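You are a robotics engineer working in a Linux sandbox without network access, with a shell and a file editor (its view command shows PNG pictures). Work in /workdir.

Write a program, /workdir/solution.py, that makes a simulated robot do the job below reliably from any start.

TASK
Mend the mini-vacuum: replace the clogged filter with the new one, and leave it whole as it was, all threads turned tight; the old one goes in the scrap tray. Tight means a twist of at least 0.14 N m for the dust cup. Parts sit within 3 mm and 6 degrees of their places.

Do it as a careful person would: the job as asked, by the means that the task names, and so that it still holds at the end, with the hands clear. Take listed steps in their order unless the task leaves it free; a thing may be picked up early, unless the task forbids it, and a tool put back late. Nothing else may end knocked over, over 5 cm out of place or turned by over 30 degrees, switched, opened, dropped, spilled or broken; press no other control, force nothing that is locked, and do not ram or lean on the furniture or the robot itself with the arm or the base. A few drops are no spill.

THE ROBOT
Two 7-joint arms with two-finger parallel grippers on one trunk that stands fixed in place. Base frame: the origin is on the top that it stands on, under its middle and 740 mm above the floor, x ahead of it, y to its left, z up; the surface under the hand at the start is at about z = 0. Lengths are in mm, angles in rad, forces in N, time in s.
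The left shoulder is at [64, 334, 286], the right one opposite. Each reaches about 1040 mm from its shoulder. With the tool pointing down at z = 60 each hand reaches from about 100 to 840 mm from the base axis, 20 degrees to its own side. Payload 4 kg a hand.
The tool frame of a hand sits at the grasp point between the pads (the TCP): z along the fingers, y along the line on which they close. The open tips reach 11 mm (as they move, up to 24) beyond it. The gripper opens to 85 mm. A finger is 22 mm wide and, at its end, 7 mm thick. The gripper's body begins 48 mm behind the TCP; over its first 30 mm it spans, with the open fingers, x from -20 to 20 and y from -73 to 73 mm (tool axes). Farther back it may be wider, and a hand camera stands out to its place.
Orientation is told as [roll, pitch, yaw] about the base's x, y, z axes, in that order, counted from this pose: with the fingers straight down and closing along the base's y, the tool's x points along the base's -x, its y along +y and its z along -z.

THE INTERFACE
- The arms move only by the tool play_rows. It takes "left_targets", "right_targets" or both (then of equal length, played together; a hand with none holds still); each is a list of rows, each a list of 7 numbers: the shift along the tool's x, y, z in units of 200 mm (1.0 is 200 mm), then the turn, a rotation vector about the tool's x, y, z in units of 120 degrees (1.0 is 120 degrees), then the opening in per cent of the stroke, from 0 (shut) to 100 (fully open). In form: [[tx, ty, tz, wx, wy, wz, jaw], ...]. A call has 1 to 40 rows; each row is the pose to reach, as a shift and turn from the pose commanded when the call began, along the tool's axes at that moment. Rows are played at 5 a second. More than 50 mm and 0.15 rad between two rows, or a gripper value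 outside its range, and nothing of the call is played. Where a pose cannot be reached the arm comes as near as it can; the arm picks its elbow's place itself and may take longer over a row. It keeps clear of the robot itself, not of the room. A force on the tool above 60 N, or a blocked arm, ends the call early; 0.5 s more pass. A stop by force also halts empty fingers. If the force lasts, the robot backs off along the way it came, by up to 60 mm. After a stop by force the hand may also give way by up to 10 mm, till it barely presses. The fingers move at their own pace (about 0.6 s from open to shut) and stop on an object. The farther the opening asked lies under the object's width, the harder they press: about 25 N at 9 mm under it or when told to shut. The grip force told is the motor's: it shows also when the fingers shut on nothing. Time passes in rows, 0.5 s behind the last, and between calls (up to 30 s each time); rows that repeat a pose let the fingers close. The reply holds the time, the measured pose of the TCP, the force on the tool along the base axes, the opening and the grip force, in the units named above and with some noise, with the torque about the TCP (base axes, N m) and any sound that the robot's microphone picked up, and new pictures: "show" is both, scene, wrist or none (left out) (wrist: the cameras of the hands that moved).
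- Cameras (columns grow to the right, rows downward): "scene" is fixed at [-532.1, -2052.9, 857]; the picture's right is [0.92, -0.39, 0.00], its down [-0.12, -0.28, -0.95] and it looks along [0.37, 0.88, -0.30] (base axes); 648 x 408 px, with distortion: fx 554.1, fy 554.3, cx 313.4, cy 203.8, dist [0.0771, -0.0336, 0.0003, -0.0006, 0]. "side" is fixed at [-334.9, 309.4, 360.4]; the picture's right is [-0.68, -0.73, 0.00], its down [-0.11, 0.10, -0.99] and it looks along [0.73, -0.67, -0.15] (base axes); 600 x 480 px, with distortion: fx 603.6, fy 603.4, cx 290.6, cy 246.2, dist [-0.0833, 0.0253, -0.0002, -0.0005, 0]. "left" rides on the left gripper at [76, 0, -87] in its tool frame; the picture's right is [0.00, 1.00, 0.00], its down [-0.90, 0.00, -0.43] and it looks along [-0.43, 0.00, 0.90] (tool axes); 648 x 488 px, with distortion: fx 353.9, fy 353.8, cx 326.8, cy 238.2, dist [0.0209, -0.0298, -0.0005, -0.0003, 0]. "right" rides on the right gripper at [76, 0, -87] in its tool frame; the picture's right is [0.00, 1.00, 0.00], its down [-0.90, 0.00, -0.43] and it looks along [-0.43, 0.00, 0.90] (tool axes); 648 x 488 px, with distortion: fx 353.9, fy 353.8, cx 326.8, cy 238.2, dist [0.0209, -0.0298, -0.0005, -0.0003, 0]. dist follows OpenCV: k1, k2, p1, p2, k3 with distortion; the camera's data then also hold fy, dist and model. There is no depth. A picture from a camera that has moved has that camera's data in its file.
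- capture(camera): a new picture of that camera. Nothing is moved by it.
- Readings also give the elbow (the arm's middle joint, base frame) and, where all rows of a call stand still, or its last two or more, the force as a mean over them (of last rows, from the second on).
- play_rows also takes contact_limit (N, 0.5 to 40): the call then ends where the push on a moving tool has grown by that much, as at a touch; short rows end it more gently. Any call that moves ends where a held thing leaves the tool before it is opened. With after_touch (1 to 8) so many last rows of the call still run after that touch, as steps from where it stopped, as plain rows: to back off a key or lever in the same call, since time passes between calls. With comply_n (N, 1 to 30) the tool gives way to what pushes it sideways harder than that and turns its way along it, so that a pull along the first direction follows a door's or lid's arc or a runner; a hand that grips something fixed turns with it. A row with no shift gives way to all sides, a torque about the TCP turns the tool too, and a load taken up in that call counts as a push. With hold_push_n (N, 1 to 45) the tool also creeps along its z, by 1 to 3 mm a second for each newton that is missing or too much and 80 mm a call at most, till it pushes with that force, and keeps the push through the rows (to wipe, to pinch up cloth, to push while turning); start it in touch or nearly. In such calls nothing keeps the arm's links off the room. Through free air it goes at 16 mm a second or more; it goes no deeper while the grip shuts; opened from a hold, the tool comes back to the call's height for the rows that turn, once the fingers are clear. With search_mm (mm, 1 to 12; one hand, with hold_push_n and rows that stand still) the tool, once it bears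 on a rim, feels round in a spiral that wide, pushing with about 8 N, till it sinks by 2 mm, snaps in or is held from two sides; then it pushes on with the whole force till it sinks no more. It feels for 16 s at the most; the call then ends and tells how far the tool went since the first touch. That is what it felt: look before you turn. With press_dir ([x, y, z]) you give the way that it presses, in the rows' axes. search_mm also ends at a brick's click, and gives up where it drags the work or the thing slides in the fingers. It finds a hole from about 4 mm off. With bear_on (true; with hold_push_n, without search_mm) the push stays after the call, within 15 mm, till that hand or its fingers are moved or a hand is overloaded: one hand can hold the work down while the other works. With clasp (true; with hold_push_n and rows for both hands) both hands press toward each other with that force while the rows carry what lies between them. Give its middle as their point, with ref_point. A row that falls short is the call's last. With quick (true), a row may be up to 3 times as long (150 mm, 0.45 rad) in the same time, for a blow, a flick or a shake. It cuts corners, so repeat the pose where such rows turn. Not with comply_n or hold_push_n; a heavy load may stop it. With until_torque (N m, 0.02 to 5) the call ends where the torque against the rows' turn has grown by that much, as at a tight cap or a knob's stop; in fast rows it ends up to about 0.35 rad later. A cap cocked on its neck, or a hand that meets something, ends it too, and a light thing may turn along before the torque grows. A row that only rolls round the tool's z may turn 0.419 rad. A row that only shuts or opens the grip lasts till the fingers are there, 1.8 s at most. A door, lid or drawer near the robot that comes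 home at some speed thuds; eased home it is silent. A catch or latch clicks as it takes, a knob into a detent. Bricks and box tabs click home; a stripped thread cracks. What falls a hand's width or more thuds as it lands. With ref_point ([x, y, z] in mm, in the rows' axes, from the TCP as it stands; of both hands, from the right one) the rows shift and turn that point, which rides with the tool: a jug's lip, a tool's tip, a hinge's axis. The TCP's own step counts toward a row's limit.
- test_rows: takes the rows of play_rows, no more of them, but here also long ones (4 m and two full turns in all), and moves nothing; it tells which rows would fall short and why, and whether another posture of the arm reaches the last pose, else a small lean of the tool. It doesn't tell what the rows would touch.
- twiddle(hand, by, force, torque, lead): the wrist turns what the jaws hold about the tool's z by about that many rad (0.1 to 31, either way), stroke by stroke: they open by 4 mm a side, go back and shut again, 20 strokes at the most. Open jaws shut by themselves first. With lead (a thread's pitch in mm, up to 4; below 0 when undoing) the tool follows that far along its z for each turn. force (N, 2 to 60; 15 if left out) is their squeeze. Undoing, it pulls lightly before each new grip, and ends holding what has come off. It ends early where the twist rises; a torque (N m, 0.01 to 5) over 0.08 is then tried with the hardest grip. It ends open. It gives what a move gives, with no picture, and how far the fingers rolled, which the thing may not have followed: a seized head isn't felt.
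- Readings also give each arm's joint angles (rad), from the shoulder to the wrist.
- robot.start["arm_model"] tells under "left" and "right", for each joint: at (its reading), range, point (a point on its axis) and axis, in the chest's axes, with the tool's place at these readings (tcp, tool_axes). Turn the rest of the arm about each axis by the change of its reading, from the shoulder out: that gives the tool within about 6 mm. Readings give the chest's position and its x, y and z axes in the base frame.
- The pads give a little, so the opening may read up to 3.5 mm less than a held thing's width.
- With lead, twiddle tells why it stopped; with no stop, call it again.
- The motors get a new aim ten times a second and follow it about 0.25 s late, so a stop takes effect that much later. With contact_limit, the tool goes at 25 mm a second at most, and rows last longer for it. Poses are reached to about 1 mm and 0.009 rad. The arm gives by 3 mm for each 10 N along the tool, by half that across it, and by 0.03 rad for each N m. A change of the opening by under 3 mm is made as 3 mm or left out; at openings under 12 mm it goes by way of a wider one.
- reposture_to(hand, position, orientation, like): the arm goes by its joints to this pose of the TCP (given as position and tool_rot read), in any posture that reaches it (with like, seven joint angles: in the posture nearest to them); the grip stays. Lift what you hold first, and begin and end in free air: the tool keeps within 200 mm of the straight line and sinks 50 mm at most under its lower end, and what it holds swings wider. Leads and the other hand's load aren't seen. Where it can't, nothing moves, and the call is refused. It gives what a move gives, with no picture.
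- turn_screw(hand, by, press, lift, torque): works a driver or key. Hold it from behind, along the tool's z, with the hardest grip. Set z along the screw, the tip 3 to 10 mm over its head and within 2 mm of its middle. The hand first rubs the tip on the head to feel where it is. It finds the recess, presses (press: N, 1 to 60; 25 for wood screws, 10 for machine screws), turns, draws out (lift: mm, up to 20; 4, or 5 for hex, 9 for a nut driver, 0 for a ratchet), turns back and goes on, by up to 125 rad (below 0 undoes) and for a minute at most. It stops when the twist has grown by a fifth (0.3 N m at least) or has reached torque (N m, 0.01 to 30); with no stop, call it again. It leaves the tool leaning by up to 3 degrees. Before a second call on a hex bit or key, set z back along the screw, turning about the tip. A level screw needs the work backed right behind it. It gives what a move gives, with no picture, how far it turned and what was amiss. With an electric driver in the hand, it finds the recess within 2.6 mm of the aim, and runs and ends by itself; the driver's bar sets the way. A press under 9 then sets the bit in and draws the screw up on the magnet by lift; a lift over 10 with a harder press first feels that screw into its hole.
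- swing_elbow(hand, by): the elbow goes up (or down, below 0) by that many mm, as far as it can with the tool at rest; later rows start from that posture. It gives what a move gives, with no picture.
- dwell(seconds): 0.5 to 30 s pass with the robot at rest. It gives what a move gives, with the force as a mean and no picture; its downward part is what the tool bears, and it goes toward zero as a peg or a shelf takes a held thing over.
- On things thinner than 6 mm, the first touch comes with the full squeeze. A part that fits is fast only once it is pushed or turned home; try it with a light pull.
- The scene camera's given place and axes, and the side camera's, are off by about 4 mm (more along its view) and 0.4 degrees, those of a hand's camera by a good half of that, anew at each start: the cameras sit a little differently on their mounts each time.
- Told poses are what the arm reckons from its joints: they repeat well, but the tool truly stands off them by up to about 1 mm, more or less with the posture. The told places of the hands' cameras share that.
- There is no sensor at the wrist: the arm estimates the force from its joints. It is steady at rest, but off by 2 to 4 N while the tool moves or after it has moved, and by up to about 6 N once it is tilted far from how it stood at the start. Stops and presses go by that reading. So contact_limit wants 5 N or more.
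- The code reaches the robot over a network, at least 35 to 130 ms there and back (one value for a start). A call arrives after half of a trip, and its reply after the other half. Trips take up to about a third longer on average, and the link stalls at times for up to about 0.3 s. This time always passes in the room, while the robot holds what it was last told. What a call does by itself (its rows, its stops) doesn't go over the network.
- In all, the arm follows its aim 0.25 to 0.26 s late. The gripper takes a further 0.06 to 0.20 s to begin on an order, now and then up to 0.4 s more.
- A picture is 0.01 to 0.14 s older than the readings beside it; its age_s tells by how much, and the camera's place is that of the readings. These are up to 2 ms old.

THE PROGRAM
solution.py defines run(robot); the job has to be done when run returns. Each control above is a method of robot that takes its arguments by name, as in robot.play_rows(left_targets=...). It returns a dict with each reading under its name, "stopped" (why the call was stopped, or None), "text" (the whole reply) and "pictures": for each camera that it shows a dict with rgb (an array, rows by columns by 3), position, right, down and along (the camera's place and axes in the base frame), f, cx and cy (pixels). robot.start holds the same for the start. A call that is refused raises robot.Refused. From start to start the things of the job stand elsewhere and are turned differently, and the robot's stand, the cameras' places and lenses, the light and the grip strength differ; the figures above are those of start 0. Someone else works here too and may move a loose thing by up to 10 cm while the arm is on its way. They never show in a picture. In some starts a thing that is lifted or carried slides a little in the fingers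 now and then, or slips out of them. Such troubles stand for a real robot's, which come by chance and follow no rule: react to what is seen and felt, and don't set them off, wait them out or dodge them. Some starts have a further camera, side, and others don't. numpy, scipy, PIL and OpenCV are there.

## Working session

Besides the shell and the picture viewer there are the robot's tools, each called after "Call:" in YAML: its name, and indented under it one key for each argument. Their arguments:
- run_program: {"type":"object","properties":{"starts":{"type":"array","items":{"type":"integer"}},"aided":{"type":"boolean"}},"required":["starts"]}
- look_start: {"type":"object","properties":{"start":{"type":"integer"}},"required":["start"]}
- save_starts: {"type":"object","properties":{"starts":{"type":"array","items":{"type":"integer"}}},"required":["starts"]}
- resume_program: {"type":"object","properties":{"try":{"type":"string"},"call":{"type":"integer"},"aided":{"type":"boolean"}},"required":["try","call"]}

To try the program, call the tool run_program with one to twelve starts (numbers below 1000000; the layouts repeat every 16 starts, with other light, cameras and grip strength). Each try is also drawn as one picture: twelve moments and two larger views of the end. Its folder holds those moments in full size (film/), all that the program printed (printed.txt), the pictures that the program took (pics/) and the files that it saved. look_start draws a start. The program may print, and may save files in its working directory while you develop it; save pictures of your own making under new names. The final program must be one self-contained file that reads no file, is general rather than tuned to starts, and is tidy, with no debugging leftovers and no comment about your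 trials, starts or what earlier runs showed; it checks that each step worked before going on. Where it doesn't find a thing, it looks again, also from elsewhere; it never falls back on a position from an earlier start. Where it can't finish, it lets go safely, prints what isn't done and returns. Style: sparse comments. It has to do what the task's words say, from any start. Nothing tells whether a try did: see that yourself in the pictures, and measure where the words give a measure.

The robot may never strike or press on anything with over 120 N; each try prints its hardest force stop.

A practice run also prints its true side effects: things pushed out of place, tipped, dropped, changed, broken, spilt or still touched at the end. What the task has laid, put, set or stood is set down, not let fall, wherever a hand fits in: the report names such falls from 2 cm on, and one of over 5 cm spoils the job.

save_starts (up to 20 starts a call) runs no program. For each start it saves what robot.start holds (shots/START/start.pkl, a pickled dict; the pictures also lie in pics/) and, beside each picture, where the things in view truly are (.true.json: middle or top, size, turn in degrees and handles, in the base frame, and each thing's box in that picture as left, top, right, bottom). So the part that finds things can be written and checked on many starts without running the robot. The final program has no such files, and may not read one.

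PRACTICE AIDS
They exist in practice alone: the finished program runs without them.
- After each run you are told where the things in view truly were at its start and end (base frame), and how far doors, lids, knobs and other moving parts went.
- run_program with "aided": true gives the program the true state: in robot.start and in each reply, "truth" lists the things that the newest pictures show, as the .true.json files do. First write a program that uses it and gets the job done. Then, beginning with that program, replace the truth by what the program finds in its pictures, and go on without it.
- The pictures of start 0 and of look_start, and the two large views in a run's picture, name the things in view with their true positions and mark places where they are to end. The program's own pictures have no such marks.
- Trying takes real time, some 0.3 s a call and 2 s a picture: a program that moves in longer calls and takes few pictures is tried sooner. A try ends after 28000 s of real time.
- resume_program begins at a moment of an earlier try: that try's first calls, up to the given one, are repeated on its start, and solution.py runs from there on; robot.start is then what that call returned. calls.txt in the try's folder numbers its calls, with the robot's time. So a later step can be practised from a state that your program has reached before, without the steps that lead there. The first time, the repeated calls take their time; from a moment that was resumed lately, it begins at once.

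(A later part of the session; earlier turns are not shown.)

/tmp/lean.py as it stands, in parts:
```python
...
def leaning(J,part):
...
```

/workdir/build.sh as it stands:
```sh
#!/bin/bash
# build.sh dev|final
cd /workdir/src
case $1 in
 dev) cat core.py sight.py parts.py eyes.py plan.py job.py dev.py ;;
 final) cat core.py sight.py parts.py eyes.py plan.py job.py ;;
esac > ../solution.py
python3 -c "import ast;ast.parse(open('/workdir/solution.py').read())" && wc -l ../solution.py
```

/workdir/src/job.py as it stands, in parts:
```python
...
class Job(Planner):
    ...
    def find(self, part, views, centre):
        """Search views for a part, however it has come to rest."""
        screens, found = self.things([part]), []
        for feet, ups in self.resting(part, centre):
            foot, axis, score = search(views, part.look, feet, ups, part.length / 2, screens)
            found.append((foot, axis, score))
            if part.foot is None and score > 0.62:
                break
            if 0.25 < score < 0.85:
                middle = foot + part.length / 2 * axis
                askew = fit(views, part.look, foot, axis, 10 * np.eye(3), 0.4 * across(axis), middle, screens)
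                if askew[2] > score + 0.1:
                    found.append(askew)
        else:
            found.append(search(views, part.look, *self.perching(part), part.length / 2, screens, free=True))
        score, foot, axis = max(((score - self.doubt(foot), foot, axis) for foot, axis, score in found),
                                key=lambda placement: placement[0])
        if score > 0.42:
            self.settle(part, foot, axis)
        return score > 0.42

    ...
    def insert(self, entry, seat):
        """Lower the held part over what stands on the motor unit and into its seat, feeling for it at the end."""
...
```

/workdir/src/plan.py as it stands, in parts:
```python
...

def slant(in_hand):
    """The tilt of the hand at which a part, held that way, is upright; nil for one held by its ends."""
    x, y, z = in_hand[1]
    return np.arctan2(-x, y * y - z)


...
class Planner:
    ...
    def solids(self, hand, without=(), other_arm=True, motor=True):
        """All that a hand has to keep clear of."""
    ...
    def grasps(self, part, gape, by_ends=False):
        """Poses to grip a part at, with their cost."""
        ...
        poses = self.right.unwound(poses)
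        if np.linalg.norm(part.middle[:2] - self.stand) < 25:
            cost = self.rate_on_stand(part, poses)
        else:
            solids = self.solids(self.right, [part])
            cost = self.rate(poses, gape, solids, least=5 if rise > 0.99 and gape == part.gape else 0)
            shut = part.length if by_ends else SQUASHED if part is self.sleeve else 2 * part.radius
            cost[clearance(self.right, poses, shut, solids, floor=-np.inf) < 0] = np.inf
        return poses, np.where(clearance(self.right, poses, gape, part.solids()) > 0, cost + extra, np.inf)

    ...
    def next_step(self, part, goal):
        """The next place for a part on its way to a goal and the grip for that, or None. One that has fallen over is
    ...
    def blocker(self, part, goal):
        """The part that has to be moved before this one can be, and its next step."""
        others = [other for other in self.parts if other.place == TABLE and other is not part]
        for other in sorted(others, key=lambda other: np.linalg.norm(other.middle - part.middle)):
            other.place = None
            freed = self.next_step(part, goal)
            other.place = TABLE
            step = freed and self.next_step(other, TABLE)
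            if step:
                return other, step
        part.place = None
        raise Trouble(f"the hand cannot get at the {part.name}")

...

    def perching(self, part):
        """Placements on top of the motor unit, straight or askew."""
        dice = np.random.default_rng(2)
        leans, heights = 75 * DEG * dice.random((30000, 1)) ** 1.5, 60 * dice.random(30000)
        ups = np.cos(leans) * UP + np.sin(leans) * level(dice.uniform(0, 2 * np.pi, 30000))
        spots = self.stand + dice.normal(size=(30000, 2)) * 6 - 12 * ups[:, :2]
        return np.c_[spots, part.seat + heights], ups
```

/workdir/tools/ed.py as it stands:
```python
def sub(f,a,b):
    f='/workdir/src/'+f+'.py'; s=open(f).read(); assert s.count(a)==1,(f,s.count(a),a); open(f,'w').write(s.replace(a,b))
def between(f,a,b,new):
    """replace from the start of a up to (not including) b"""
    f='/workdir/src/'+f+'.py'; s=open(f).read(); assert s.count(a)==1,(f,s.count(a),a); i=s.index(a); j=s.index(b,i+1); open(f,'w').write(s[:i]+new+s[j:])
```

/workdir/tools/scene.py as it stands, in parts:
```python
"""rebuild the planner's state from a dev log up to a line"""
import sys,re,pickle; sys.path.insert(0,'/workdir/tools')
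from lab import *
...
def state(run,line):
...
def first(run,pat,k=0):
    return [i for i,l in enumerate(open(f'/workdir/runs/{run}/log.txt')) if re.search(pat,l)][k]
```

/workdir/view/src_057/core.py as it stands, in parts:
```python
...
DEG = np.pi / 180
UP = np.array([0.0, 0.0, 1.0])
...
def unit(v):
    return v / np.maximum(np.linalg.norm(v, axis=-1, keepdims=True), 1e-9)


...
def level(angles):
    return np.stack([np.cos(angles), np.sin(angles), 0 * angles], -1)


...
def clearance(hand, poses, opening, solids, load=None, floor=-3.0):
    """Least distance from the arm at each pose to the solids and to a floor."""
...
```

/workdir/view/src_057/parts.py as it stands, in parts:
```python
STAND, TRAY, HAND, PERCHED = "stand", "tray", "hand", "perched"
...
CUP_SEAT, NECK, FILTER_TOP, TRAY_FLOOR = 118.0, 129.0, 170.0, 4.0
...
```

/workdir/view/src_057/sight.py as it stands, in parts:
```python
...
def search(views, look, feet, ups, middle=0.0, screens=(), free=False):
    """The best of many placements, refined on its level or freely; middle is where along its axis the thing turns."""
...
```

View /workdir/view/a.png

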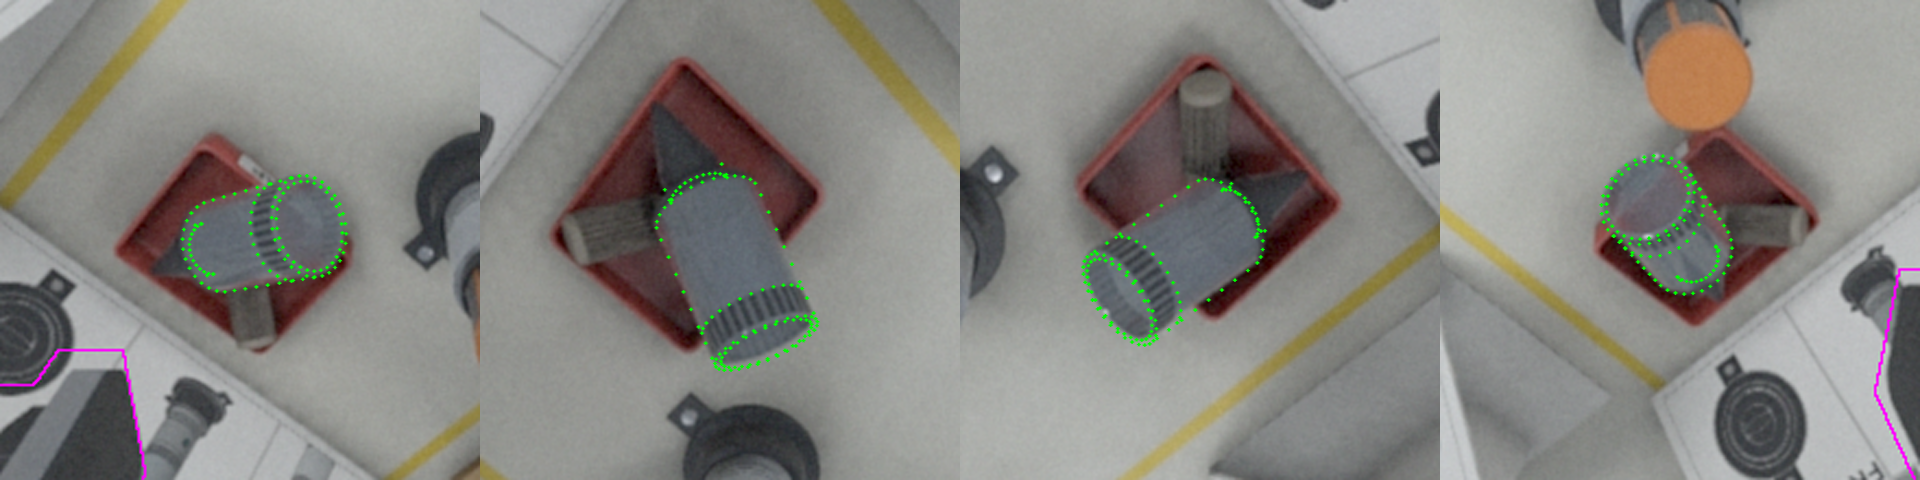

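```bash
cd /workdir; cp -r src view/src_058; cat > /tmp/e1.py <<'E'
import sys; sys.path.insert(0,'/workdir/tools')
from ed import *
sub('plan','''    def perching(self, part):
        """Placements on top of the motor unit, straight or askew."""
        dice = np.random.default_rng(2)
        leans, heights = 75 * DEG * dice.random((30000, 1)) ** 1.5, 60 * dice.random(30000)
        ups = np.cos(leans) * UP + np.sin(leans) * level(dice.uniform(0, 2 * np.pi, 30000))
        spots = self.stand + dice.normal(size=(30000, 2)) * 6 - 12 * ups[:, :2]
        return np.c_[spots, part.seat + heights], ups
''','''    def perching(self, part):
        """Placements on top of the motor unit, straight or askew, and across the rim of the tray."""
        dice, count = np.random.default_rng(2), 30000
        leans, heights = 75 * DEG * dice.random((count, 1)) ** 1.5, 60 * dice.random(count)
        ups = np.cos(leans) * UP + np.sin(leans) * level(dice.uniform(0, 2 * np.pi, count))
        spots = self.stand + dice.normal(size=(count, 2)) * 6 - 12 * ups[:, :2]
        yield np.c_[spots, part.seat + heights], ups
        if self.tray is not None:
            ups = unit(dice.normal(size=(2 * count, 3)))
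            middles = np.r_[self.tray[:2], part.radius + 19] + dice.uniform(-1, 1, ups.shape) * [70, 70, 15]
            yield middles - part.length / 2 * ups, ups
''')
sub('job','''            found.append(search(views, part.look, *self.perching(part), part.length / 2, screens, free=True))
''','''            for feet, ups in self.perching(part):
                found.append(search(views, part.look, feet, ups, part.length / 2, screens, free=True))
''')
sub('plan','''clearance(self.right, poses, gape, part.solids()) > 0, cost + extra''','''clearance(self.right, poses, gape, part.solids()) > -1, cost + extra''')
E
python3 /tmp/e1.py
cat > /tmp/lean2.py <<'E'
import sys; sys.path.insert(0,'/workdir/tools')
from scene import *
run='058_start637'
for k in range(5):
    line=first(run,'find dust cup False',k)
    J,S,V,pic=state(run,line)
    vs=[V(i) for i in range(pic-3,pic+1)]
    p=J.cup; p.place=None
    t0=time.time()
    ok=J.find(p,vs,np.mean([v.tcp[:2] for v in vs],0))
    print(k,ok,p.place,p.foot,p.axis,'%.1fs'%(time.time()-t0))
    if ok: print('  ',J.next_step(p,STAND), [int(np.isfinite(J.grasps(p,*g)[1]).sum()) for g in p.grips])
run='058_start636'
J,S,V,pic=state(run,first(run,'cannot get at'))
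print(J.next_step(J.sleeve,STAND))
E
python3 /tmp/lean2.py 2>&1 | head -20
```

```text
0 True tray [ 461.75 -362.54   -3.92] [-0.76  0.16  0.64] 25.8s
   ('stand', 74, False) [2, 2]
1 True tray [ 343.81 -331.15   72.17] [ 0.82 -0.26 -0.5 ] 23.2s
   ('flat', 74, False) [17, 17]
2 True tray [ 342.56 -330.04   78.63] [ 0.83 -0.28 -0.48] 27.6s
   ('flat', 74, False) [22, 22]
3 True tray [ 342.78 -331.42   72.6 ] [ 0.82 -0.25 -0.52] 25.2s
   ('flat', 74, False) [19, 19]
4 True tray [ 341.86 -330.54   78.01] [ 0.83 -0.27 -0.49] 25.4s
   ('flat', 74, False) [21, 21]
('stand', 44.0, False)
```

```bash
cd /workdir; cat > /tmp/e2.py <<'E'
import sys; sys.path.insert(0,'/workdir/tools')
from ed import *
sub('plan','''    def perching(self, part):
        """Placements on top of the motor unit, straight or askew, and across the rim of the tray."""
        dice, count = np.random.default_rng(2), 30000
        leans, heights = 75 * DEG * dice.random((count, 1)) ** 1.5, 60 * dice.random(count)
        ups = np.cos(leans) * UP + np.sin(leans) * level(dice.uniform(0, 2 * np.pi, count))
        spots = self.stand + dice.normal(size=(count, 2)) * 6 - 12 * ups[:, :2]
        yield np.c_[spots, part.seat + heights], ups
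        if self.tray is not None:
            ups = unit(dice.normal(size=(2 * count, 3)))
            middles = np.r_[self.tray[:2], part.radius + 19] + dice.uniform(-1, 1, ups.shape) * [70, 70, 15]
            yield middles - part.length / 2 * ups, ups
''','''    def perching(self, part, count=30000):
        """Placements on top of the motor unit, straight or askew."""
        dice = np.random.default_rng(2)
        ups = leaning(75 * DEG * dice.random(count) ** 1.5, dice.uniform(0, 2 * np.pi, count))
        spots = self.stand + dice.normal(size=(count, 2)) * 6 - 12 * ups[:, :2]
        return np.c_[spots, part.seat + 60 * dice.random(count)], ups

    def propped(self, part, count=80000):
        """Placements with one end down and the side on the tray's rim."""
        dice = np.random.default_rng(2)
        leans = dice.uniform(30, 150, count) * DEG
        ups = leaning(leans, dice.uniform(0, 2 * np.pi, count))
        below = np.maximum(part.radius * np.sin(leans) + np.maximum(-part.height * ups[:, 2], 0),
                           -part.length * ups[:, 2])
        middles = self.tray[:2] + dice.uniform(-70, 70, (count, 2))
        return np.c_[middles - part.length / 2 * ups[:, :2], TRAY_FLOOR + below], ups
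''')
sub('plan','''def slant(in_hand):''','''def leaning(leans, headings):
    return np.cos(leans)[:, None] * UP + np.sin(leans)[:, None] * level(headings)


def slant(in_hand):''')
sub('job','''            for feet, ups in self.perching(part):
                found.append''','''            for feet, ups in [self.perching(part)] + ([] if self.tray is None else [self.propped(part)]):
                found.append''')
E
python3 /tmp/e2.py; python3 /tmp/lean2.py 2>&1 | head -20; nproc
```

```text
0 True tray [ 342.57 -331.1    79.75] [ 0.83 -0.26 -0.5 ] 25.9s
   ('flat', 74, False) [21, 21]
1 True tray [ 342.55 -331.45   80.93] [ 0.81 -0.26 -0.52] 23.8s
   ('flat', 74, False) [21, 21]
2 True tray [ 343.93 -330.43   80.74] [ 0.81 -0.27 -0.51] 32.6s
   ('flat', 74, False) [22, 22]
3 True tray [ 343.66 -332.38   78.9 ] [ 0.82 -0.26 -0.51] 25.2s
   ('flat', 74, False) [21, 21]
4 True tray [ 341.96 -330.04   78.19] [ 0.83 -0.27 -0.49] 24.6s
   ('flat', 74, False) [21, 21]
('stand', 44.0, False)
2
```

```bash
cd /workdir; awk 'length>120' src/{core,sight,parts,eyes,plan,job}.py | head; timeout 500 python3 tools/fake.py 0 5 2>&1 | cut -c1-200 | tail -8; ./build.sh dev
```

```text
0 [230.0, -200.0] 6s T347  t:dus66 p:dus12 t:dus63 p:dus(136,-44)144 t:mes-144 p:mes(122,82)-108 t:foa-144 p:foa(-60,96)-90 t:clo-144/10 p:clo(44,-144)168/10 t:new(-86,-163)162/40 p:new-144/40 t:foa(-
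5 [280.0, -200.0] 6s T353  t:dus60 p:dus5 t:dus56 p:dus(136,-44)144 t:mes-150 p:mes(122,82)-108 t:foa-150 p:foa(-60,96)-90 t:clo-150 p:clo(97,-164)-144 t:new(-115,-36)-90/30 p:new-156/30 t:foa(-60,96)
1865 ../solution.py
```

Call:
run_program:
  starts: [634,636,637,644,645,646,647,648,649,650,651,652]

```text
start 634: the program ran to its end; ended at 509 s after 250 calls; force stops 0; side effects: none; picture: runs/059_start634/film.png
truly, at the start (base frame, mm): vacuum motor unit middle [330.0, -300.0, 69.0], turned -90.0 degrees; new filter middle [331.0, -404.0, 30.0], turned 163.0 degrees; dust cup middle [330.0, -300.0, 168.0], turned -90.0 degrees; crevice nozzle middle [330.0, -300.0, 227.0], turned -90.0 degrees; scrap top [183.0, -433.0, 4.0], turned -106.0 degrees; green spray head middle [485.0, -91.0, 56.0], turned -90.0 degrees; blue spray head middle [410.0, -91.0, 56.0], turned -90.0 degrees; yellow spray head middle [335.0, -91.0, 56.0], turned -90.0 degrees; peg board middle [410.0, -95.0, 26.0], turned -90.0 degrees; sprayer leaflet middle [669.0, 150.0, 133.0], turned -90.0 degrees; dosing cup middle [255.0, -105.0, 28.0], turned -90.0 degrees; green screw collar middle [255.0, -30.0, 18.0], turned -90.0 degrees; yellow screw collar middle [255.0, 40.0, 18.0], turned -90.0 degrees; vacuum leaflet middle [649.0, -313.0, 133.0], turned -96.0 degrees; mophead leaflet middle [439.0, -760.0, 133.0], turned -90.0 degrees; blue screw collar middle [255.0, 110.0, 18.0], turned -90.0 degrees
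truly, at the end (base frame, mm): vacuum motor unit middle [330.0, -300.0, 69.0], turned -89.0 degrees; new filter middle [330.0, -300.0, 140.0], turned -144.0 degrees; dust cup middle [330.0, -300.0, 168.0], turned -87.0 degrees; crevice nozzle middle [330.0, -300.0, 227.0], turned -87.0 degrees; clogged filter middle [184.0, -433.0, 34.0], turned -136.0 degrees; scrap top [183.0, -433.0, 4.0], turned -106.0 degrees; yellow spray head middle [335.0, -91.0, 56.0], turned -90.0 degrees; blue spray head middle [410.0, -91.0, 56.0], turned -90.0 degrees; sprayer leaflet middle [669.0, 150.0, 133.0], turned -90.0 degrees; dosing cup middle [255.0, -105.0, 28.0], turned -90.0 degrees; green spray head middle [485.0, -91.0, 56.0], turned -90.0 degrees; green screw collar middle [255.0, -30.0, 18.0], turned -90.0 degrees; yellow bottle middle [500.0, 360.0, 61.0], turned -90.0 degrees; peg board middle [410.0, -95.0, 26.0], turned -90.0 degrees; scrap tray middle [183.0, -433.0, 15.0], turned -106.0 degrees; green bottle middle [420.0, 360.0, 61.0], turned -90.0 degrees
calls 250 sim 508 real 936 cpu 52  the foam sleeve is not where it was. | Done:

start 636: the program ran to its end; ended at 426 s after 229 calls; force stops 0; side effects: none; picture: runs/059_start636/film.png
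truly, at the start (base frame, mm): vacuum motor unit middle [330.0, -200.0, 69.0], turned -90.0 degrees; new filter middle [189.0, -360.0, 30.0], turned -156.0 degrees; dust cup middle [330.0, -200.0, 168.0], turned -90.0 degrees; crevice nozzle middle [330.0, -200.0, 227.0], turned -90.0 degrees; scrap top [299.0, -335.0, 4.0], turned -98.0 degrees; green spray head middle [485.0, 9.0, 56.0], turned -90.0 degrees; blue spray head middle [410.0, 9.0, 56.0], turned -90.0 degrees; mophead leaflet middle [439.0, -660.0, 133.0], turned -90.0 degrees; yellow spray head middle [335.0, 9.0, 56.0], turned -90.0 degrees; vacuum leaflet middle [654.0, -199.0, 133.0], turned -87.0 degrees; peg board middle [410.0, 5.0, 26.0], turned -90.0 degrees; dosing cup middle [255.0, -5.0, 28.0], turned -90.0 degrees; swivel post middle [220.0, -450.0, 28.0], turned 0.0 degrees; scrap tray middle [299.0, -335.0, 15.0], turned -98.0 degrees; mop frame middle [190.0, -645.0, 24.0], turned -90.0 degrees; cloth gripper middle [140.0, -450.0, 8.0], turned -90.0 degrees
truly, at the end (base frame, mm): vacuum motor unit middle [330.0, -200.0, 69.0], turned -92.0 degrees; new filter middle [329.0, -200.0, 140.0], turned -123.0 degrees; dust cup middle [330.0, -200.0, 168.0], turned -89.0 degrees; crevice nozzle middle [330.0, -200.0, 227.0], turned -89.0 degrees; clogged filter middle [299.0, -333.0, 34.0], turned -96.0 degrees; scrap top [299.0, -335.0, 4.0], turned -98.0 degrees; yellow spray head middle [335.0, 9.0, 56.0], turned -90.0 degrees; sprayer leaflet middle [669.0, 250.0, 133.0], turned -90.0 degrees; dosing cup middle [255.0, -5.0, 28.0], turned -90.0 degrees; blue spray head middle [410.0, 9.0, 56.0], turned -90.0 degrees; scrap tray middle [299.0, -335.0, 15.0], turned -98.0 degrees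; green spray head middle [485.0, 9.0, 56.0], turned -90.0 degrees; green screw collar middle [255.0, 70.0, 18.0], turned -90.0 degrees; peg board middle [410.0, 5.0, 26.0], turned -90.0 degrees
calls 229 sim 426 real 795 cpu 36  Done:

start 637: the program ran to its end; ended at 444 s after 228 calls; force stops 0; side effects: none; picture: runs/059_start637/film.png
truly, at the start (base frame, mm): vacuum motor unit middle [280.0, -250.0, 69.0], turned -90.0 degrees; new filter middle [340.0, -195.0, 30.0], turned -22.0 degrees; dust cup middle [280.0, -250.0, 168.0], turned -90.0 degrees; crevice nozzle middle [280.0, -250.0, 227.0], turned -90.0 degrees; scrap top [411.0, -343.0, 4.0], turned -88.0 degrees; blue spray head middle [360.0, -41.0, 56.0], turned -90.0 degrees; green spray head middle [435.0, -41.0, 56.0], turned -90.0 degrees; yellow spray head middle [285.0, -41.0, 56.0], turned -90.0 degrees; peg board middle [360.0, -45.0, 26.0], turned -90.0 degrees; mophead leaflet middle [389.0, -710.0, 133.0], turned -90.0 degrees; dosing cup middle [205.0, -55.0, 28.0], turned -90.0 degrees; green screw collar middle [205.0, 20.0, 18.0], turned -90.0 degrees; vacuum leaflet middle [597.0, -267.0, 133.0], turned -89.0 degrees; yellow screw collar middle [205.0, 90.0, 18.0], turned -90.0 degrees; scrap tray middle [411.0, -343.0, 15.0], turned -88.0 degrees
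truly, at the end (base frame, mm): vacuum motor unit middle [279.0, -249.0, 69.0], turned -87.0 degrees; new filter middle [280.0, -249.0, 140.0], turned -15.0 degrees; dust cup middle [279.0, -249.0, 168.0], turned -88.0 degrees; crevice nozzle middle [279.0, -249.0, 227.0], turned -88.0 degrees; clogged filter middle [412.0, -339.0, 34.0], turned -132.0 degrees; scrap top [411.0, -343.0, 4.0], turned -88.0 degrees; yellow spray head middle [285.0, -41.0, 56.0], turned -90.0 degrees; sprayer leaflet middle [619.0, 200.0, 133.0], turned -90.0 degrees; blue spray head middle [360.0, -41.0, 56.0], turned -90.0 degrees; dosing cup middle [205.0, -55.0, 28.0], turned -90.0 degrees; green spray head middle [435.0, -41.0, 56.0], turned -90.0 degrees; green screw collar middle [205.0, 20.0, 18.0], turned -90.0 degrees; peg board middle [360.0, -45.0, 26.0], turned -90.0 degrees; scrap tray middle [411.0, -343.0, 15.0], turned -88.0 degrees
calls 228 sim 444 real 837 cpu 34  Done:

start 644: the program ran to its end; ended at 433 s after 230 calls; force stops 0; side effects: none; picture: runs/059_start644/film.png
truly, at the start (base frame, mm): vacuum motor unit middle [280.0, -200.0, 69.0], turned -90.0 degrees; new filter middle [184.0, -147.0, 30.0], turned 19.0 degrees; dust cup middle [280.0, -200.0, 168.0], turned -90.0 degrees; crevice nozzle middle [280.0, -200.0, 227.0], turned -90.0 degrees; scrap top [229.0, -332.0, 4.0], turned -114.0 degrees; green spray head middle [435.0, 9.0, 56.0], turned -90.0 degrees; blue spray head middle [360.0, 9.0, 56.0], turned -90.0 degrees; vacuum leaflet middle [585.0, -197.0, 133.0], turned -93.0 degrees; yellow spray head middle [285.0, 9.0, 56.0], turned -90.0 degrees; mophead leaflet middle [389.0, -660.0, 133.0], turned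 -90.0 degrees; peg board middle [360.0, 5.0, 26.0], turned -90.0 degrees; dosing cup middle [205.0, -5.0, 28.0], turned -90.0 degrees
truly, at the end (base frame, mm): vacuum motor unit middle [280.0, -200.0, 69.0], turned -91.0 degrees; new filter middle [280.0, -200.0, 140.0], turned -47.0 degrees; dust cup middle [280.0, -200.0, 168.0], turned -90.0 degrees; crevice nozzle middle [280.0, -200.0, 227.0], turned -90.0 degrees; clogged filter middle [229.0, -330.0, 34.0], turned -133.0 degrees; scrap top [229.0, -332.0, 4.0], turned -114.0 degrees; yellow spray head middle [285.0, 9.0, 56.0], turned -90.0 degrees; sprayer leaflet middle [619.0, 250.0, 133.0], turned -90.0 degrees; dosing cup middle [205.0, -5.0, 28.0], turned -90.0 degrees; blue spray head middle [360.0, 9.0, 56.0], turned -90.0 degrees; scrap tray middle [229.0, -332.0, 15.0], turned -114.0 degrees; green spray head middle [435.0, 9.0, 56.0], turned -90.0 degrees; green screw collar middle [205.0, 70.0, 18.0], turned -90.0 degrees; peg board middle [360.0, 5.0, 26.0], turned -90.0 degrees
calls 230 sim 433 real 794 cpu 35  Done:

start 645: the program ran to its end; ended at 475 s after 249 calls; force stops 0; side effects: none; picture: runs/059_start645/film.png
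truly, at the start (base frame, mm): vacuum motor unit middle [280.0, -200.0, 69.0], turned -90.0 degrees; new filter middle [165.0, -236.0, 30.0], turned -57.0 degrees; dust cup middle [280.0, -200.0, 168.0], turned -90.0 degrees; crevice nozzle middle [280.0, -200.0, 227.0], turned -90.0 degrees; scrap top [377.0, -364.0, 4.0], turned -87.0 degrees; light switch rocker middle [735.0, -650.0, 453.0], turned to 7.0 degrees (shut -7.0, open 7.0); blue spray head middle [360.0, 9.0, 56.0], turned -90.0 degrees; green spray head middle [435.0, 9.0, 56.0], turned -90.0 degrees; yellow spray head middle [285.0, 9.0, 56.0], turned -90.0 degrees; mophead leaflet middle [389.0, -660.0, 133.0], turned -90.0 degrees; vacuum leaflet middle [599.0, -290.0, 133.0], turned -90.0 degrees; scrap tray middle [377.0, -364.0, 15.0], turned -87.0 degrees; peg board middle [360.0, 5.0, 26.0], turned -90.0 degrees
truly, at the end (base frame, mm): vacuum motor unit middle [279.0, -200.0, 69.0], turned -90.0 degrees; new filter middle [278.0, -200.0, 140.0], turned -122.0 degrees; dust cup middle [279.0, -200.0, 168.0], turned -89.0 degrees; crevice nozzle middle [279.0, -200.0, 227.0], turned -89.0 degrees; clogged filter middle [377.0, -363.0, 34.0], turned -85.0 degrees; scrap top [377.0, -364.0, 4.0], turned -87.0 degrees; yellow spray head middle [285.0, 9.0, 56.0], turned -90.0 degrees; sprayer leaflet middle [619.0, 250.0, 133.0], turned -90.0 degrees; dosing cup middle [205.0, -5.0, 28.0], turned -90.0 degrees; blue spray head middle [360.0, 9.0, 56.0], turned -90.0 degrees; green spray head middle [435.0, 9.0, 56.0], turned -90.0 degrees; green screw collar middle [205.0, 70.0, 18.0], turned -90.0 degrees; peg board middle [360.0, 5.0, 26.0], turned -90.0 degrees
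truly, parts that move: light switch rocker turns from -7 (shut) to 7 (open) degrees: 7 at the start, 7 to 7 on the way, 7 at the end
calls 249 sim 475 real 928 cpu 54  the mesh shroud is not where it was. | Done:

start 646: the program ran to its end; ended at 421 s after 229 calls; force stops 0; side effects: none; picture: runs/059_start646/film.png
truly, at the start (base frame, mm): vacuum motor unit middle [330.0, -200.0, 69.0], turned -90.0 degrees; new filter middle [188.0, -392.0, 30.0], turned 53.0 degrees; dust cup middle [330.0, -200.0, 168.0], turned -90.0 degrees; crevice nozzle middle [330.0, -200.0, 227.0], turned -90.0 degrees; scrap top [330.0, -357.0, 4.0], turned -95.0 degrees; mophead leaflet middle [439.0, -660.0, 133.0], turned -90.0 degrees; yellow spray head middle [335.0, 9.0, 56.0], turned -90.0 degrees; blue spray head middle [410.0, 9.0, 56.0], turned -90.0 degrees; green spray head middle [485.0, 9.0, 56.0], turned -90.0 degrees; scrap tray middle [330.0, -357.0, 15.0], turned -95.0 degrees; swivel post middle [220.0, -450.0, 28.0], turned 0.0 degrees; dosing cup middle [255.0, -5.0, 28.0], turned -90.0 degrees; peg board middle [410.0, 5.0, 26.0], turned -90.0 degrees
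truly, at the end (base frame, mm): vacuum motor unit middle [329.0, -200.0, 69.0], turned -86.0 degrees; new filter middle [329.0, -201.0, 140.0], turned 165.0 degrees; dust cup middle [329.0, -200.0, 168.0], turned -81.0 degrees; crevice nozzle middle [329.0, -200.0, 227.0], turned -81.0 degrees; clogged filter middle [331.0, -357.0, 34.0], turned -144.0 degrees; scrap top [330.0, -358.0, 4.0], turned -95.0 degrees; yellow spray head middle [335.0, 9.0, 56.0], turned -90.0 degrees; sprayer leaflet middle [669.0, 250.0, 133.0], turned -90.0 degrees; blue spray head middle [410.0, 9.0, 56.0], turned -90.0 degrees; dosing cup middle [255.0, -5.0, 28.0], turned -90.0 degrees; green spray head middle [485.0, 9.0, 56.0], turned -90.0 degrees; scrap tray middle [330.0, -358.0, 15.0], turned -95.0 degrees; green screw collar middle [255.0, 70.0, 18.0], turned -90.0 degrees; peg board middle [410.0, 5.0, 26.0], turned -90.0 degrees
calls 229 sim 421 real 834 cpu 34  Done:

start 647: the program ran to its end; ended at 429 s after 231 calls; force stops 0; side effects: none; picture: runs/059_start647/film.png
truly, at the start (base frame, mm): vacuum motor unit middle [280.0, -300.0, 69.0], turned -90.0 degrees; new filter middle [140.0, -341.0, 30.0], turned -48.0 degrees; dust cup middle [280.0, -300.0, 168.0], turned -90.0 degrees; crevice nozzle middle [280.0, -300.0, 227.0], turned -90.0 degrees; scrap top [269.0, -428.0, 4.0], turned 15.0 degrees; blue spray head middle [360.0, -91.0, 56.0], turned -90.0 degrees; green spray head middle [435.0, -91.0, 56.0], turned -90.0 degrees; yellow spray head middle [285.0, -91.0, 56.0], turned -90.0 degrees; vacuum leaflet middle [609.0, -313.0, 133.0], turned -90.0 degrees; scrap tray middle [269.0, -428.0, 15.0], turned 15.0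 degrees; peg board middle [360.0, -95.0, 26.0], turned -90.0 degrees
truly, at the end (base frame, mm): vacuum motor unit middle [281.0, -301.0, 69.0], turned -91.0 degrees; new filter middle [281.0, -301.0, 140.0], turned -25.0 degrees; dust cup middle [281.0, -301.0, 168.0], turned -87.0 degrees; crevice nozzle middle [281.0, -301.0, 227.0], turned -87.0 degrees; clogged filter middle [270.0, -428.0, 34.0], turned -150.0 degrees; scrap top [269.0, -428.0, 4.0], turned 15.0 degrees; yellow spray head middle [285.0, -91.0, 56.0], turned -90.0 degrees; sprayer leaflet middle [619.0, 150.0, 133.0], turned -90.0 degrees; blue spray head middle [360.0, -91.0, 56.0], turned -90.0 degrees; dosing cup middle [205.0, -105.0, 28.0], turned -90.0 degrees; green spray head middle [435.0, -91.0, 56.0], turned -90.0 degrees; scrap tray middle [269.0, -428.0, 15.0], turned 15.0 degrees; green screw collar middle [205.0, -30.0, 18.0], turned -90.0 degrees; peg board middle [360.0, -95.0, 26.0], turned -90.0 degrees; yellow bottle middle [450.0, 360.0, 61.0], turned -90.0 degrees
calls 231 sim 429 real 797 cpu 36  Done:

start 648: the program ran to its end; ended at 450 s after 244 calls; force stops 0; side effects: none; picture: runs/059_start648/film.png
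truly, at the start (base frame, mm): vacuum motor unit middle [230.0, -200.0, 69.0], turned -90.0 degrees; new filter middle [335.0, -217.0, 30.0], turned 131.0 degrees; dust cup middle [230.0, -200.0, 168.0], turned -90.0 degrees; crevice nozzle middle [230.0, -200.0, 227.0], turned -90.0 degrees; scrap top [249.0, -347.0, 4.0], turned -158.0 degrees; green spray head middle [385.0, 9.0, 56.0], turned -90.0 degrees; blue spray head middle [310.0, 9.0, 56.0], turned -90.0 degrees; mophead leaflet middle [339.0, -660.0, 133.0], turned -90.0 degrees; vacuum leaflet middle [561.0, -213.0, 133.0], turned -90.0 degrees; yellow spray head middle [235.0, 9.0, 56.0], turned -90.0 degrees; sprayer leaflet middle [569.0, 250.0, 133.0], turned -90.0 degrees; peg board middle [310.0, 5.0, 26.0], turned -90.0 degrees; scrap tray middle [249.0, -347.0, 15.0], turned -158.0 degrees
truly, at the end (base frame, mm): vacuum motor unit middle [229.0, -200.0, 69.0], turned -91.0 degrees; new filter middle [230.0, -200.0, 140.0], turned 155.0 degrees; dust cup middle [229.0, -200.0, 168.0], turned -91.0 degrees; crevice nozzle middle [229.0, -200.0, 227.0], turned -91.0 degrees; clogged filter middle [249.0, -346.0, 34.0], turned -102.0 degrees; scrap top [249.0, -347.0, 4.0], turned -158.0 degrees; sprayer leaflet middle [569.0, 250.0, 133.0], turned -90.0 degrees; yellow spray head middle [235.0, 9.0, 56.0], turned -90.0 degrees; dosing cup middle [155.0, -5.0, 28.0], turned -90.0 degrees; blue spray head middle [310.0, 9.0, 56.0], turned -90.0 degrees; scrap tray middle [249.0, -347.0, 15.0], turned -158.0 degrees; green spray head middle [385.0, 9.0, 56.0], turned -90.0 degrees; green screw collar middle [155.0, 70.0, 18.0], turned -90.0 degrees; peg board middle [310.0, 5.0, 26.0],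 turned -90.0 degrees; swivel post middle [120.0, -450.0, 28.0], turned 0.0 degrees
calls 244 sim 450 real 888 cpu 57  the mesh shroud is not where it was. | Done:

start 649: the program ran to its end; ended at 429 s after 234 calls; force stops 0; side effects: none; picture: runs/059_start649/film.png
truly, at the start (base frame, mm): vacuum motor unit middle [230.0, -200.0, 69.0], turned -90.0 degrees; new filter middle [309.0, -181.0, 30.0], turned -3.0 degrees; dust cup middle [230.0, -200.0, 168.0], turned -90.0 degrees; crevice nozzle middle [230.0, -200.0, 227.0], turned -90.0 degrees; scrap top [278.0, -351.0, 4.0], turned -124.0 degrees; mophead leaflet middle [339.0, -660.0, 133.0], turned -90.0 degrees; light switch rocker middle [685.0, -650.0, 453.0], turned to 7.0 degrees (shut -7.0, open 7.0); green spray head middle [385.0, 9.0, 56.0], turned -90.0 degrees; scrap tray middle [278.0, -351.0, 15.0], turned -124.0 degrees; blue spray head middle [310.0, 9.0, 56.0], turned -90.0 degrees; yellow spray head middle [235.0, 9.0, 56.0], turned -90.0 degrees; vacuum leaflet middle [546.0, -222.0, 133.0], turned -91.0 degrees; peg board middle [310.0, 5.0, 26.0], turned -90.0 degrees
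truly, at the end (base frame, mm): vacuum motor unit middle [230.0, -199.0, 69.0], turned -92.0 degrees; new filter middle [229.0, -199.0, 140.0], turned -22.0 degrees; dust cup middle [230.0, -199.0, 168.0], turned -93.0 degrees; crevice nozzle middle [230.0, -199.0, 227.0], turned -93.0 degrees; clogged filter middle [279.0, -349.0, 34.0], turned -138.0 degrees; scrap top [278.0, -351.0, 4.0], turned -124.0 degrees; sprayer leaflet middle [569.0, 250.0, 133.0], turned -90.0 degrees; yellow spray head middle [235.0, 9.0, 56.0], turned -90.0 degrees; dosing cup middle [155.0, -5.0, 28.0], turned -90.0 degrees; blue spray head middle [310.0, 9.0, 56.0], turned -90.0 degrees; scrap tray middle [278.0, -351.0, 15.0], turned -124.0 degrees; green spray head middle [385.0, 9.0, 56.0], turned -90.0 degrees; green screw collar middle [155.0, 70.0, 18.0], turned -90.0 degrees; peg board middle [310.0, 5.0, 26.0], turned -90.0 degrees; swivel post middle [120.0, -450.0, 28.0], turned 0.0 degrees
truly, parts that move: light switch rocker turns from -7 (shut) to 7 (open) degrees: 7 at the start, 7 to 7 on the way, 7 at the end
calls 234 sim 429 real 844 cpu 48  the foam sleeve slipped out of the fingers. | Done:

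start 650: the program ran to its end; ended at 428 s after 226 calls; force stops 0; side effects: none; picture: runs/059_start650/film.png
truly, at the start (base frame, mm): vacuum motor unit middle [330.0, -300.0, 69.0], turned -90.0 degrees; new filter middle [331.0, -404.0, 30.0], turned 163.0 degrees; dust cup middle [330.0, -300.0, 168.0], turned -90.0 degrees; crevice nozzle middle [330.0, -300.0, 227.0], turned -90.0 degrees; scrap top [183.0, -433.0, 4.0], turned -106.0 degrees; green spray head middle [485.0, -91.0, 56.0], turned -90.0 degrees; blue spray head middle [410.0, -91.0, 56.0], turned -90.0 degrees; yellow spray head middle [335.0, -91.0, 56.0], turned -90.0 degrees; swivel post middle [220.0, -550.0, 28.0], turned 0.0 degrees; mophead leaflet middle [439.0, -760.0, 133.0], turned -90.0 degrees; peg board middle [410.0, -95.0, 26.0], turned -90.0 degrees; sprayer leaflet middle [669.0, 150.0, 133.0], turned -90.0 degrees; scrap tray middle [183.0, -433.0, 15.0], turned -106.0 degrees; cloth gripper middle [140.0, -550.0, 8.0], turned -90.0 degrees; green screw collar middle [255.0, -30.0, 18.0], turned -90.0 degrees; yellow screw collar middle [255.0, 40.0, 18.0], turned -90.0 degrees
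truly, at the end (base frame, mm): vacuum motor unit middle [330.0, -299.0, 69.0], turned -90.0 degrees; new filter middle [329.0, -299.0, 140.0], turned -140.0 degrees; dust cup middle [330.0, -299.0, 168.0], turned -90.0 degrees; crevice nozzle middle [330.0, -299.0, 227.0], turned -90.0 degrees; clogged filter middle [184.0, -432.0, 34.0], turned -133.0 degrees; scrap top [183.0, -433.0, 4.0], turned -106.0 degrees; yellow spray head middle [335.0, -91.0, 56.0], turned -90.0 degrees; blue spray head middle [410.0, -91.0, 56.0], turned -90.0 degrees; dosing cup middle [255.0, -105.0, 28.0], turned -90.0 degrees; sprayer leaflet middle [669.0, 150.0, 133.0], turned -90.0 degrees; green spray head middle [485.0, -91.0, 56.0], turned -90.0 degrees; green screw collar middle [255.0, -30.0, 18.0], turned -90.0 degrees; peg board middle [410.0, -95.0, 26.0], turned -90.0 degrees; yellow bottle middle [500.0, 360.0, 61.0], turned -90.0 degrees; scrap tray middle [183.0, -433.0, 15.0], turned -106.0 degrees; green bottle middle [420.0, 360.0, 61.0], turned -90.0 degrees
calls 226 sim 428 real 857 cpu 34  Done:

start 651: the program ran to its end; ended at 403 s after 227 calls; force stops 0; side effects: none; picture: runs/059_start651/film.png
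truly, at the start (base frame, mm): vacuum motor unit middle [330.0, -250.0, 69.0], turned -90.0 degrees; new filter middle [172.0, -246.0, 30.0], turned 139.0 degrees; dust cup middle [330.0, -250.0, 168.0], turned -90.0 degrees; crevice nozzle middle [330.0, -250.0, 227.0], turned -90.0 degrees; scrap top [283.0, -381.0, 4.0], turned -100.0 degrees; blue spray head middle [410.0, -41.0, 56.0], turned -90.0 degrees; yellow spray head middle [335.0, -41.0, 56.0], turned -90.0 degrees; green spray head middle [485.0, -41.0, 56.0], turned -90.0 degrees; scrap tray middle [283.0, -381.0, 15.0], turned -100.0 degrees; swivel post middle [220.0, -500.0, 28.0], turned 0.0 degrees; mophead leaflet middle [439.0, -710.0, 133.0], turned -90.0 degrees; dosing cup middle [255.0, -55.0, 28.0], turned -90.0 degrees; peg board middle [410.0, -45.0, 26.0], turned -90.0 degrees
truly, at the end (base frame, mm): vacuum motor unit middle [330.0, -249.0, 69.0], turned -92.0 degrees; new filter middle [331.0, -249.0, 140.0], turned 112.0 degrees; dust cup middle [330.0, -249.0, 168.0], turned -93.0 degrees; crevice nozzle middle [330.0, -249.0, 227.0], turned -93.0 degrees; clogged filter middle [284.0, -380.0, 34.0], turned -120.0 degrees; scrap top [283.0, -381.0, 4.0], turned -100.0 degrees; yellow spray head middle [335.0, -41.0, 56.0], turned -90.0 degrees; sprayer leaflet middle [669.0, 200.0, 133.0], turned -90.0 degrees; blue spray head middle [410.0, -41.0, 56.0], turned -90.0 degrees; dosing cup middle [255.0, -55.0, 28.0], turned -90.0 degrees; scrap tray middle [283.0, -381.0, 15.0], turned -100.0 degrees; green spray head middle [485.0, -41.0, 56.0], turned -90.0 degrees; green screw collar middle [255.0, 20.0, 18.0], turned -90.0 degrees; peg board middle [410.0, -45.0, 26.0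], turned -90.0 degrees; yellow bottle middle [500.0, 410.0, 61.0], turned -90.0 degrees
calls 227 sim 403 real 803 cpu 35  Done:

start 652: the program ran to its end; ended at 420 s after 231 calls; force stops 0; side effects: none; picture: runs/059_start652/film.png
truly, at the start (base frame, mm): vacuum motor unit middle [330.0, -200.0, 69.0], turned -90.0 degrees; new filter middle [189.0, -360.0, 30.0], turned -156.0 degrees; dust cup middle [330.0, -200.0, 168.0], turned -90.0 degrees; crevice nozzle middle [330.0, -200.0, 227.0], turned -90.0 degrees; scrap top [299.0, -335.0, 4.0], turned -98.0 degrees; mophead leaflet middle [439.0, -660.0, 133.0], turned -90.0 degrees; blue spray head middle [410.0, 9.0, 56.0], turned -90.0 degrees; yellow spray head middle [335.0, 9.0, 56.0], turned -90.0 degrees; green spray head middle [485.0, 9.0, 56.0], turned -90.0 degrees; swivel post middle [220.0, -450.0, 28.0], turned 0.0 degrees; scrap tray middle [299.0, -335.0, 15.0], turned -98.0 degrees; dosing cup middle [255.0, -5.0, 28.0], turned -90.0 degrees; peg board middle [410.0, 5.0, 26.0], turned -90.0 degrees
truly, at the end (base frame, mm): vacuum motor unit middle [331.0, -200.0, 69.0], turned -91.0 degrees; new filter middle [331.0, -199.0, 140.0], turned -122.0 degrees; dust cup middle [331.0, -200.0, 168.0], turned -91.0 degrees; crevice nozzle middle [331.0, -200.0, 227.0], turned -91.0 degrees; clogged filter middle [316.0, -336.0, 34.0], turned -120.0 degrees; scrap top [299.0, -335.0, 4.0], turned -98.0 degrees; yellow spray head middle [335.0, 9.0, 56.0], turned -90.0 degrees; sprayer leaflet middle [669.0, 250.0, 133.0], turned -90.0 degrees; dosing cup middle [255.0, -5.0, 28.0], turned -90.0 degrees; blue spray head middle [410.0, 9.0, 56.0],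 turned -90.0 degrees; scrap tray middle [299.0, -335.0, 15.0], turned -98.0 degrees; green spray head middle [485.0, 9.0, 56.0], turned -90.0 degrees; green screw collar middle [255.0, 70.0, 18.0], turned -90.0 degrees; peg board middle [410.0, 5.0, 26.0], turned -90.0 degrees
calls 231 sim 420 real 786 cpu 35  Done:
```

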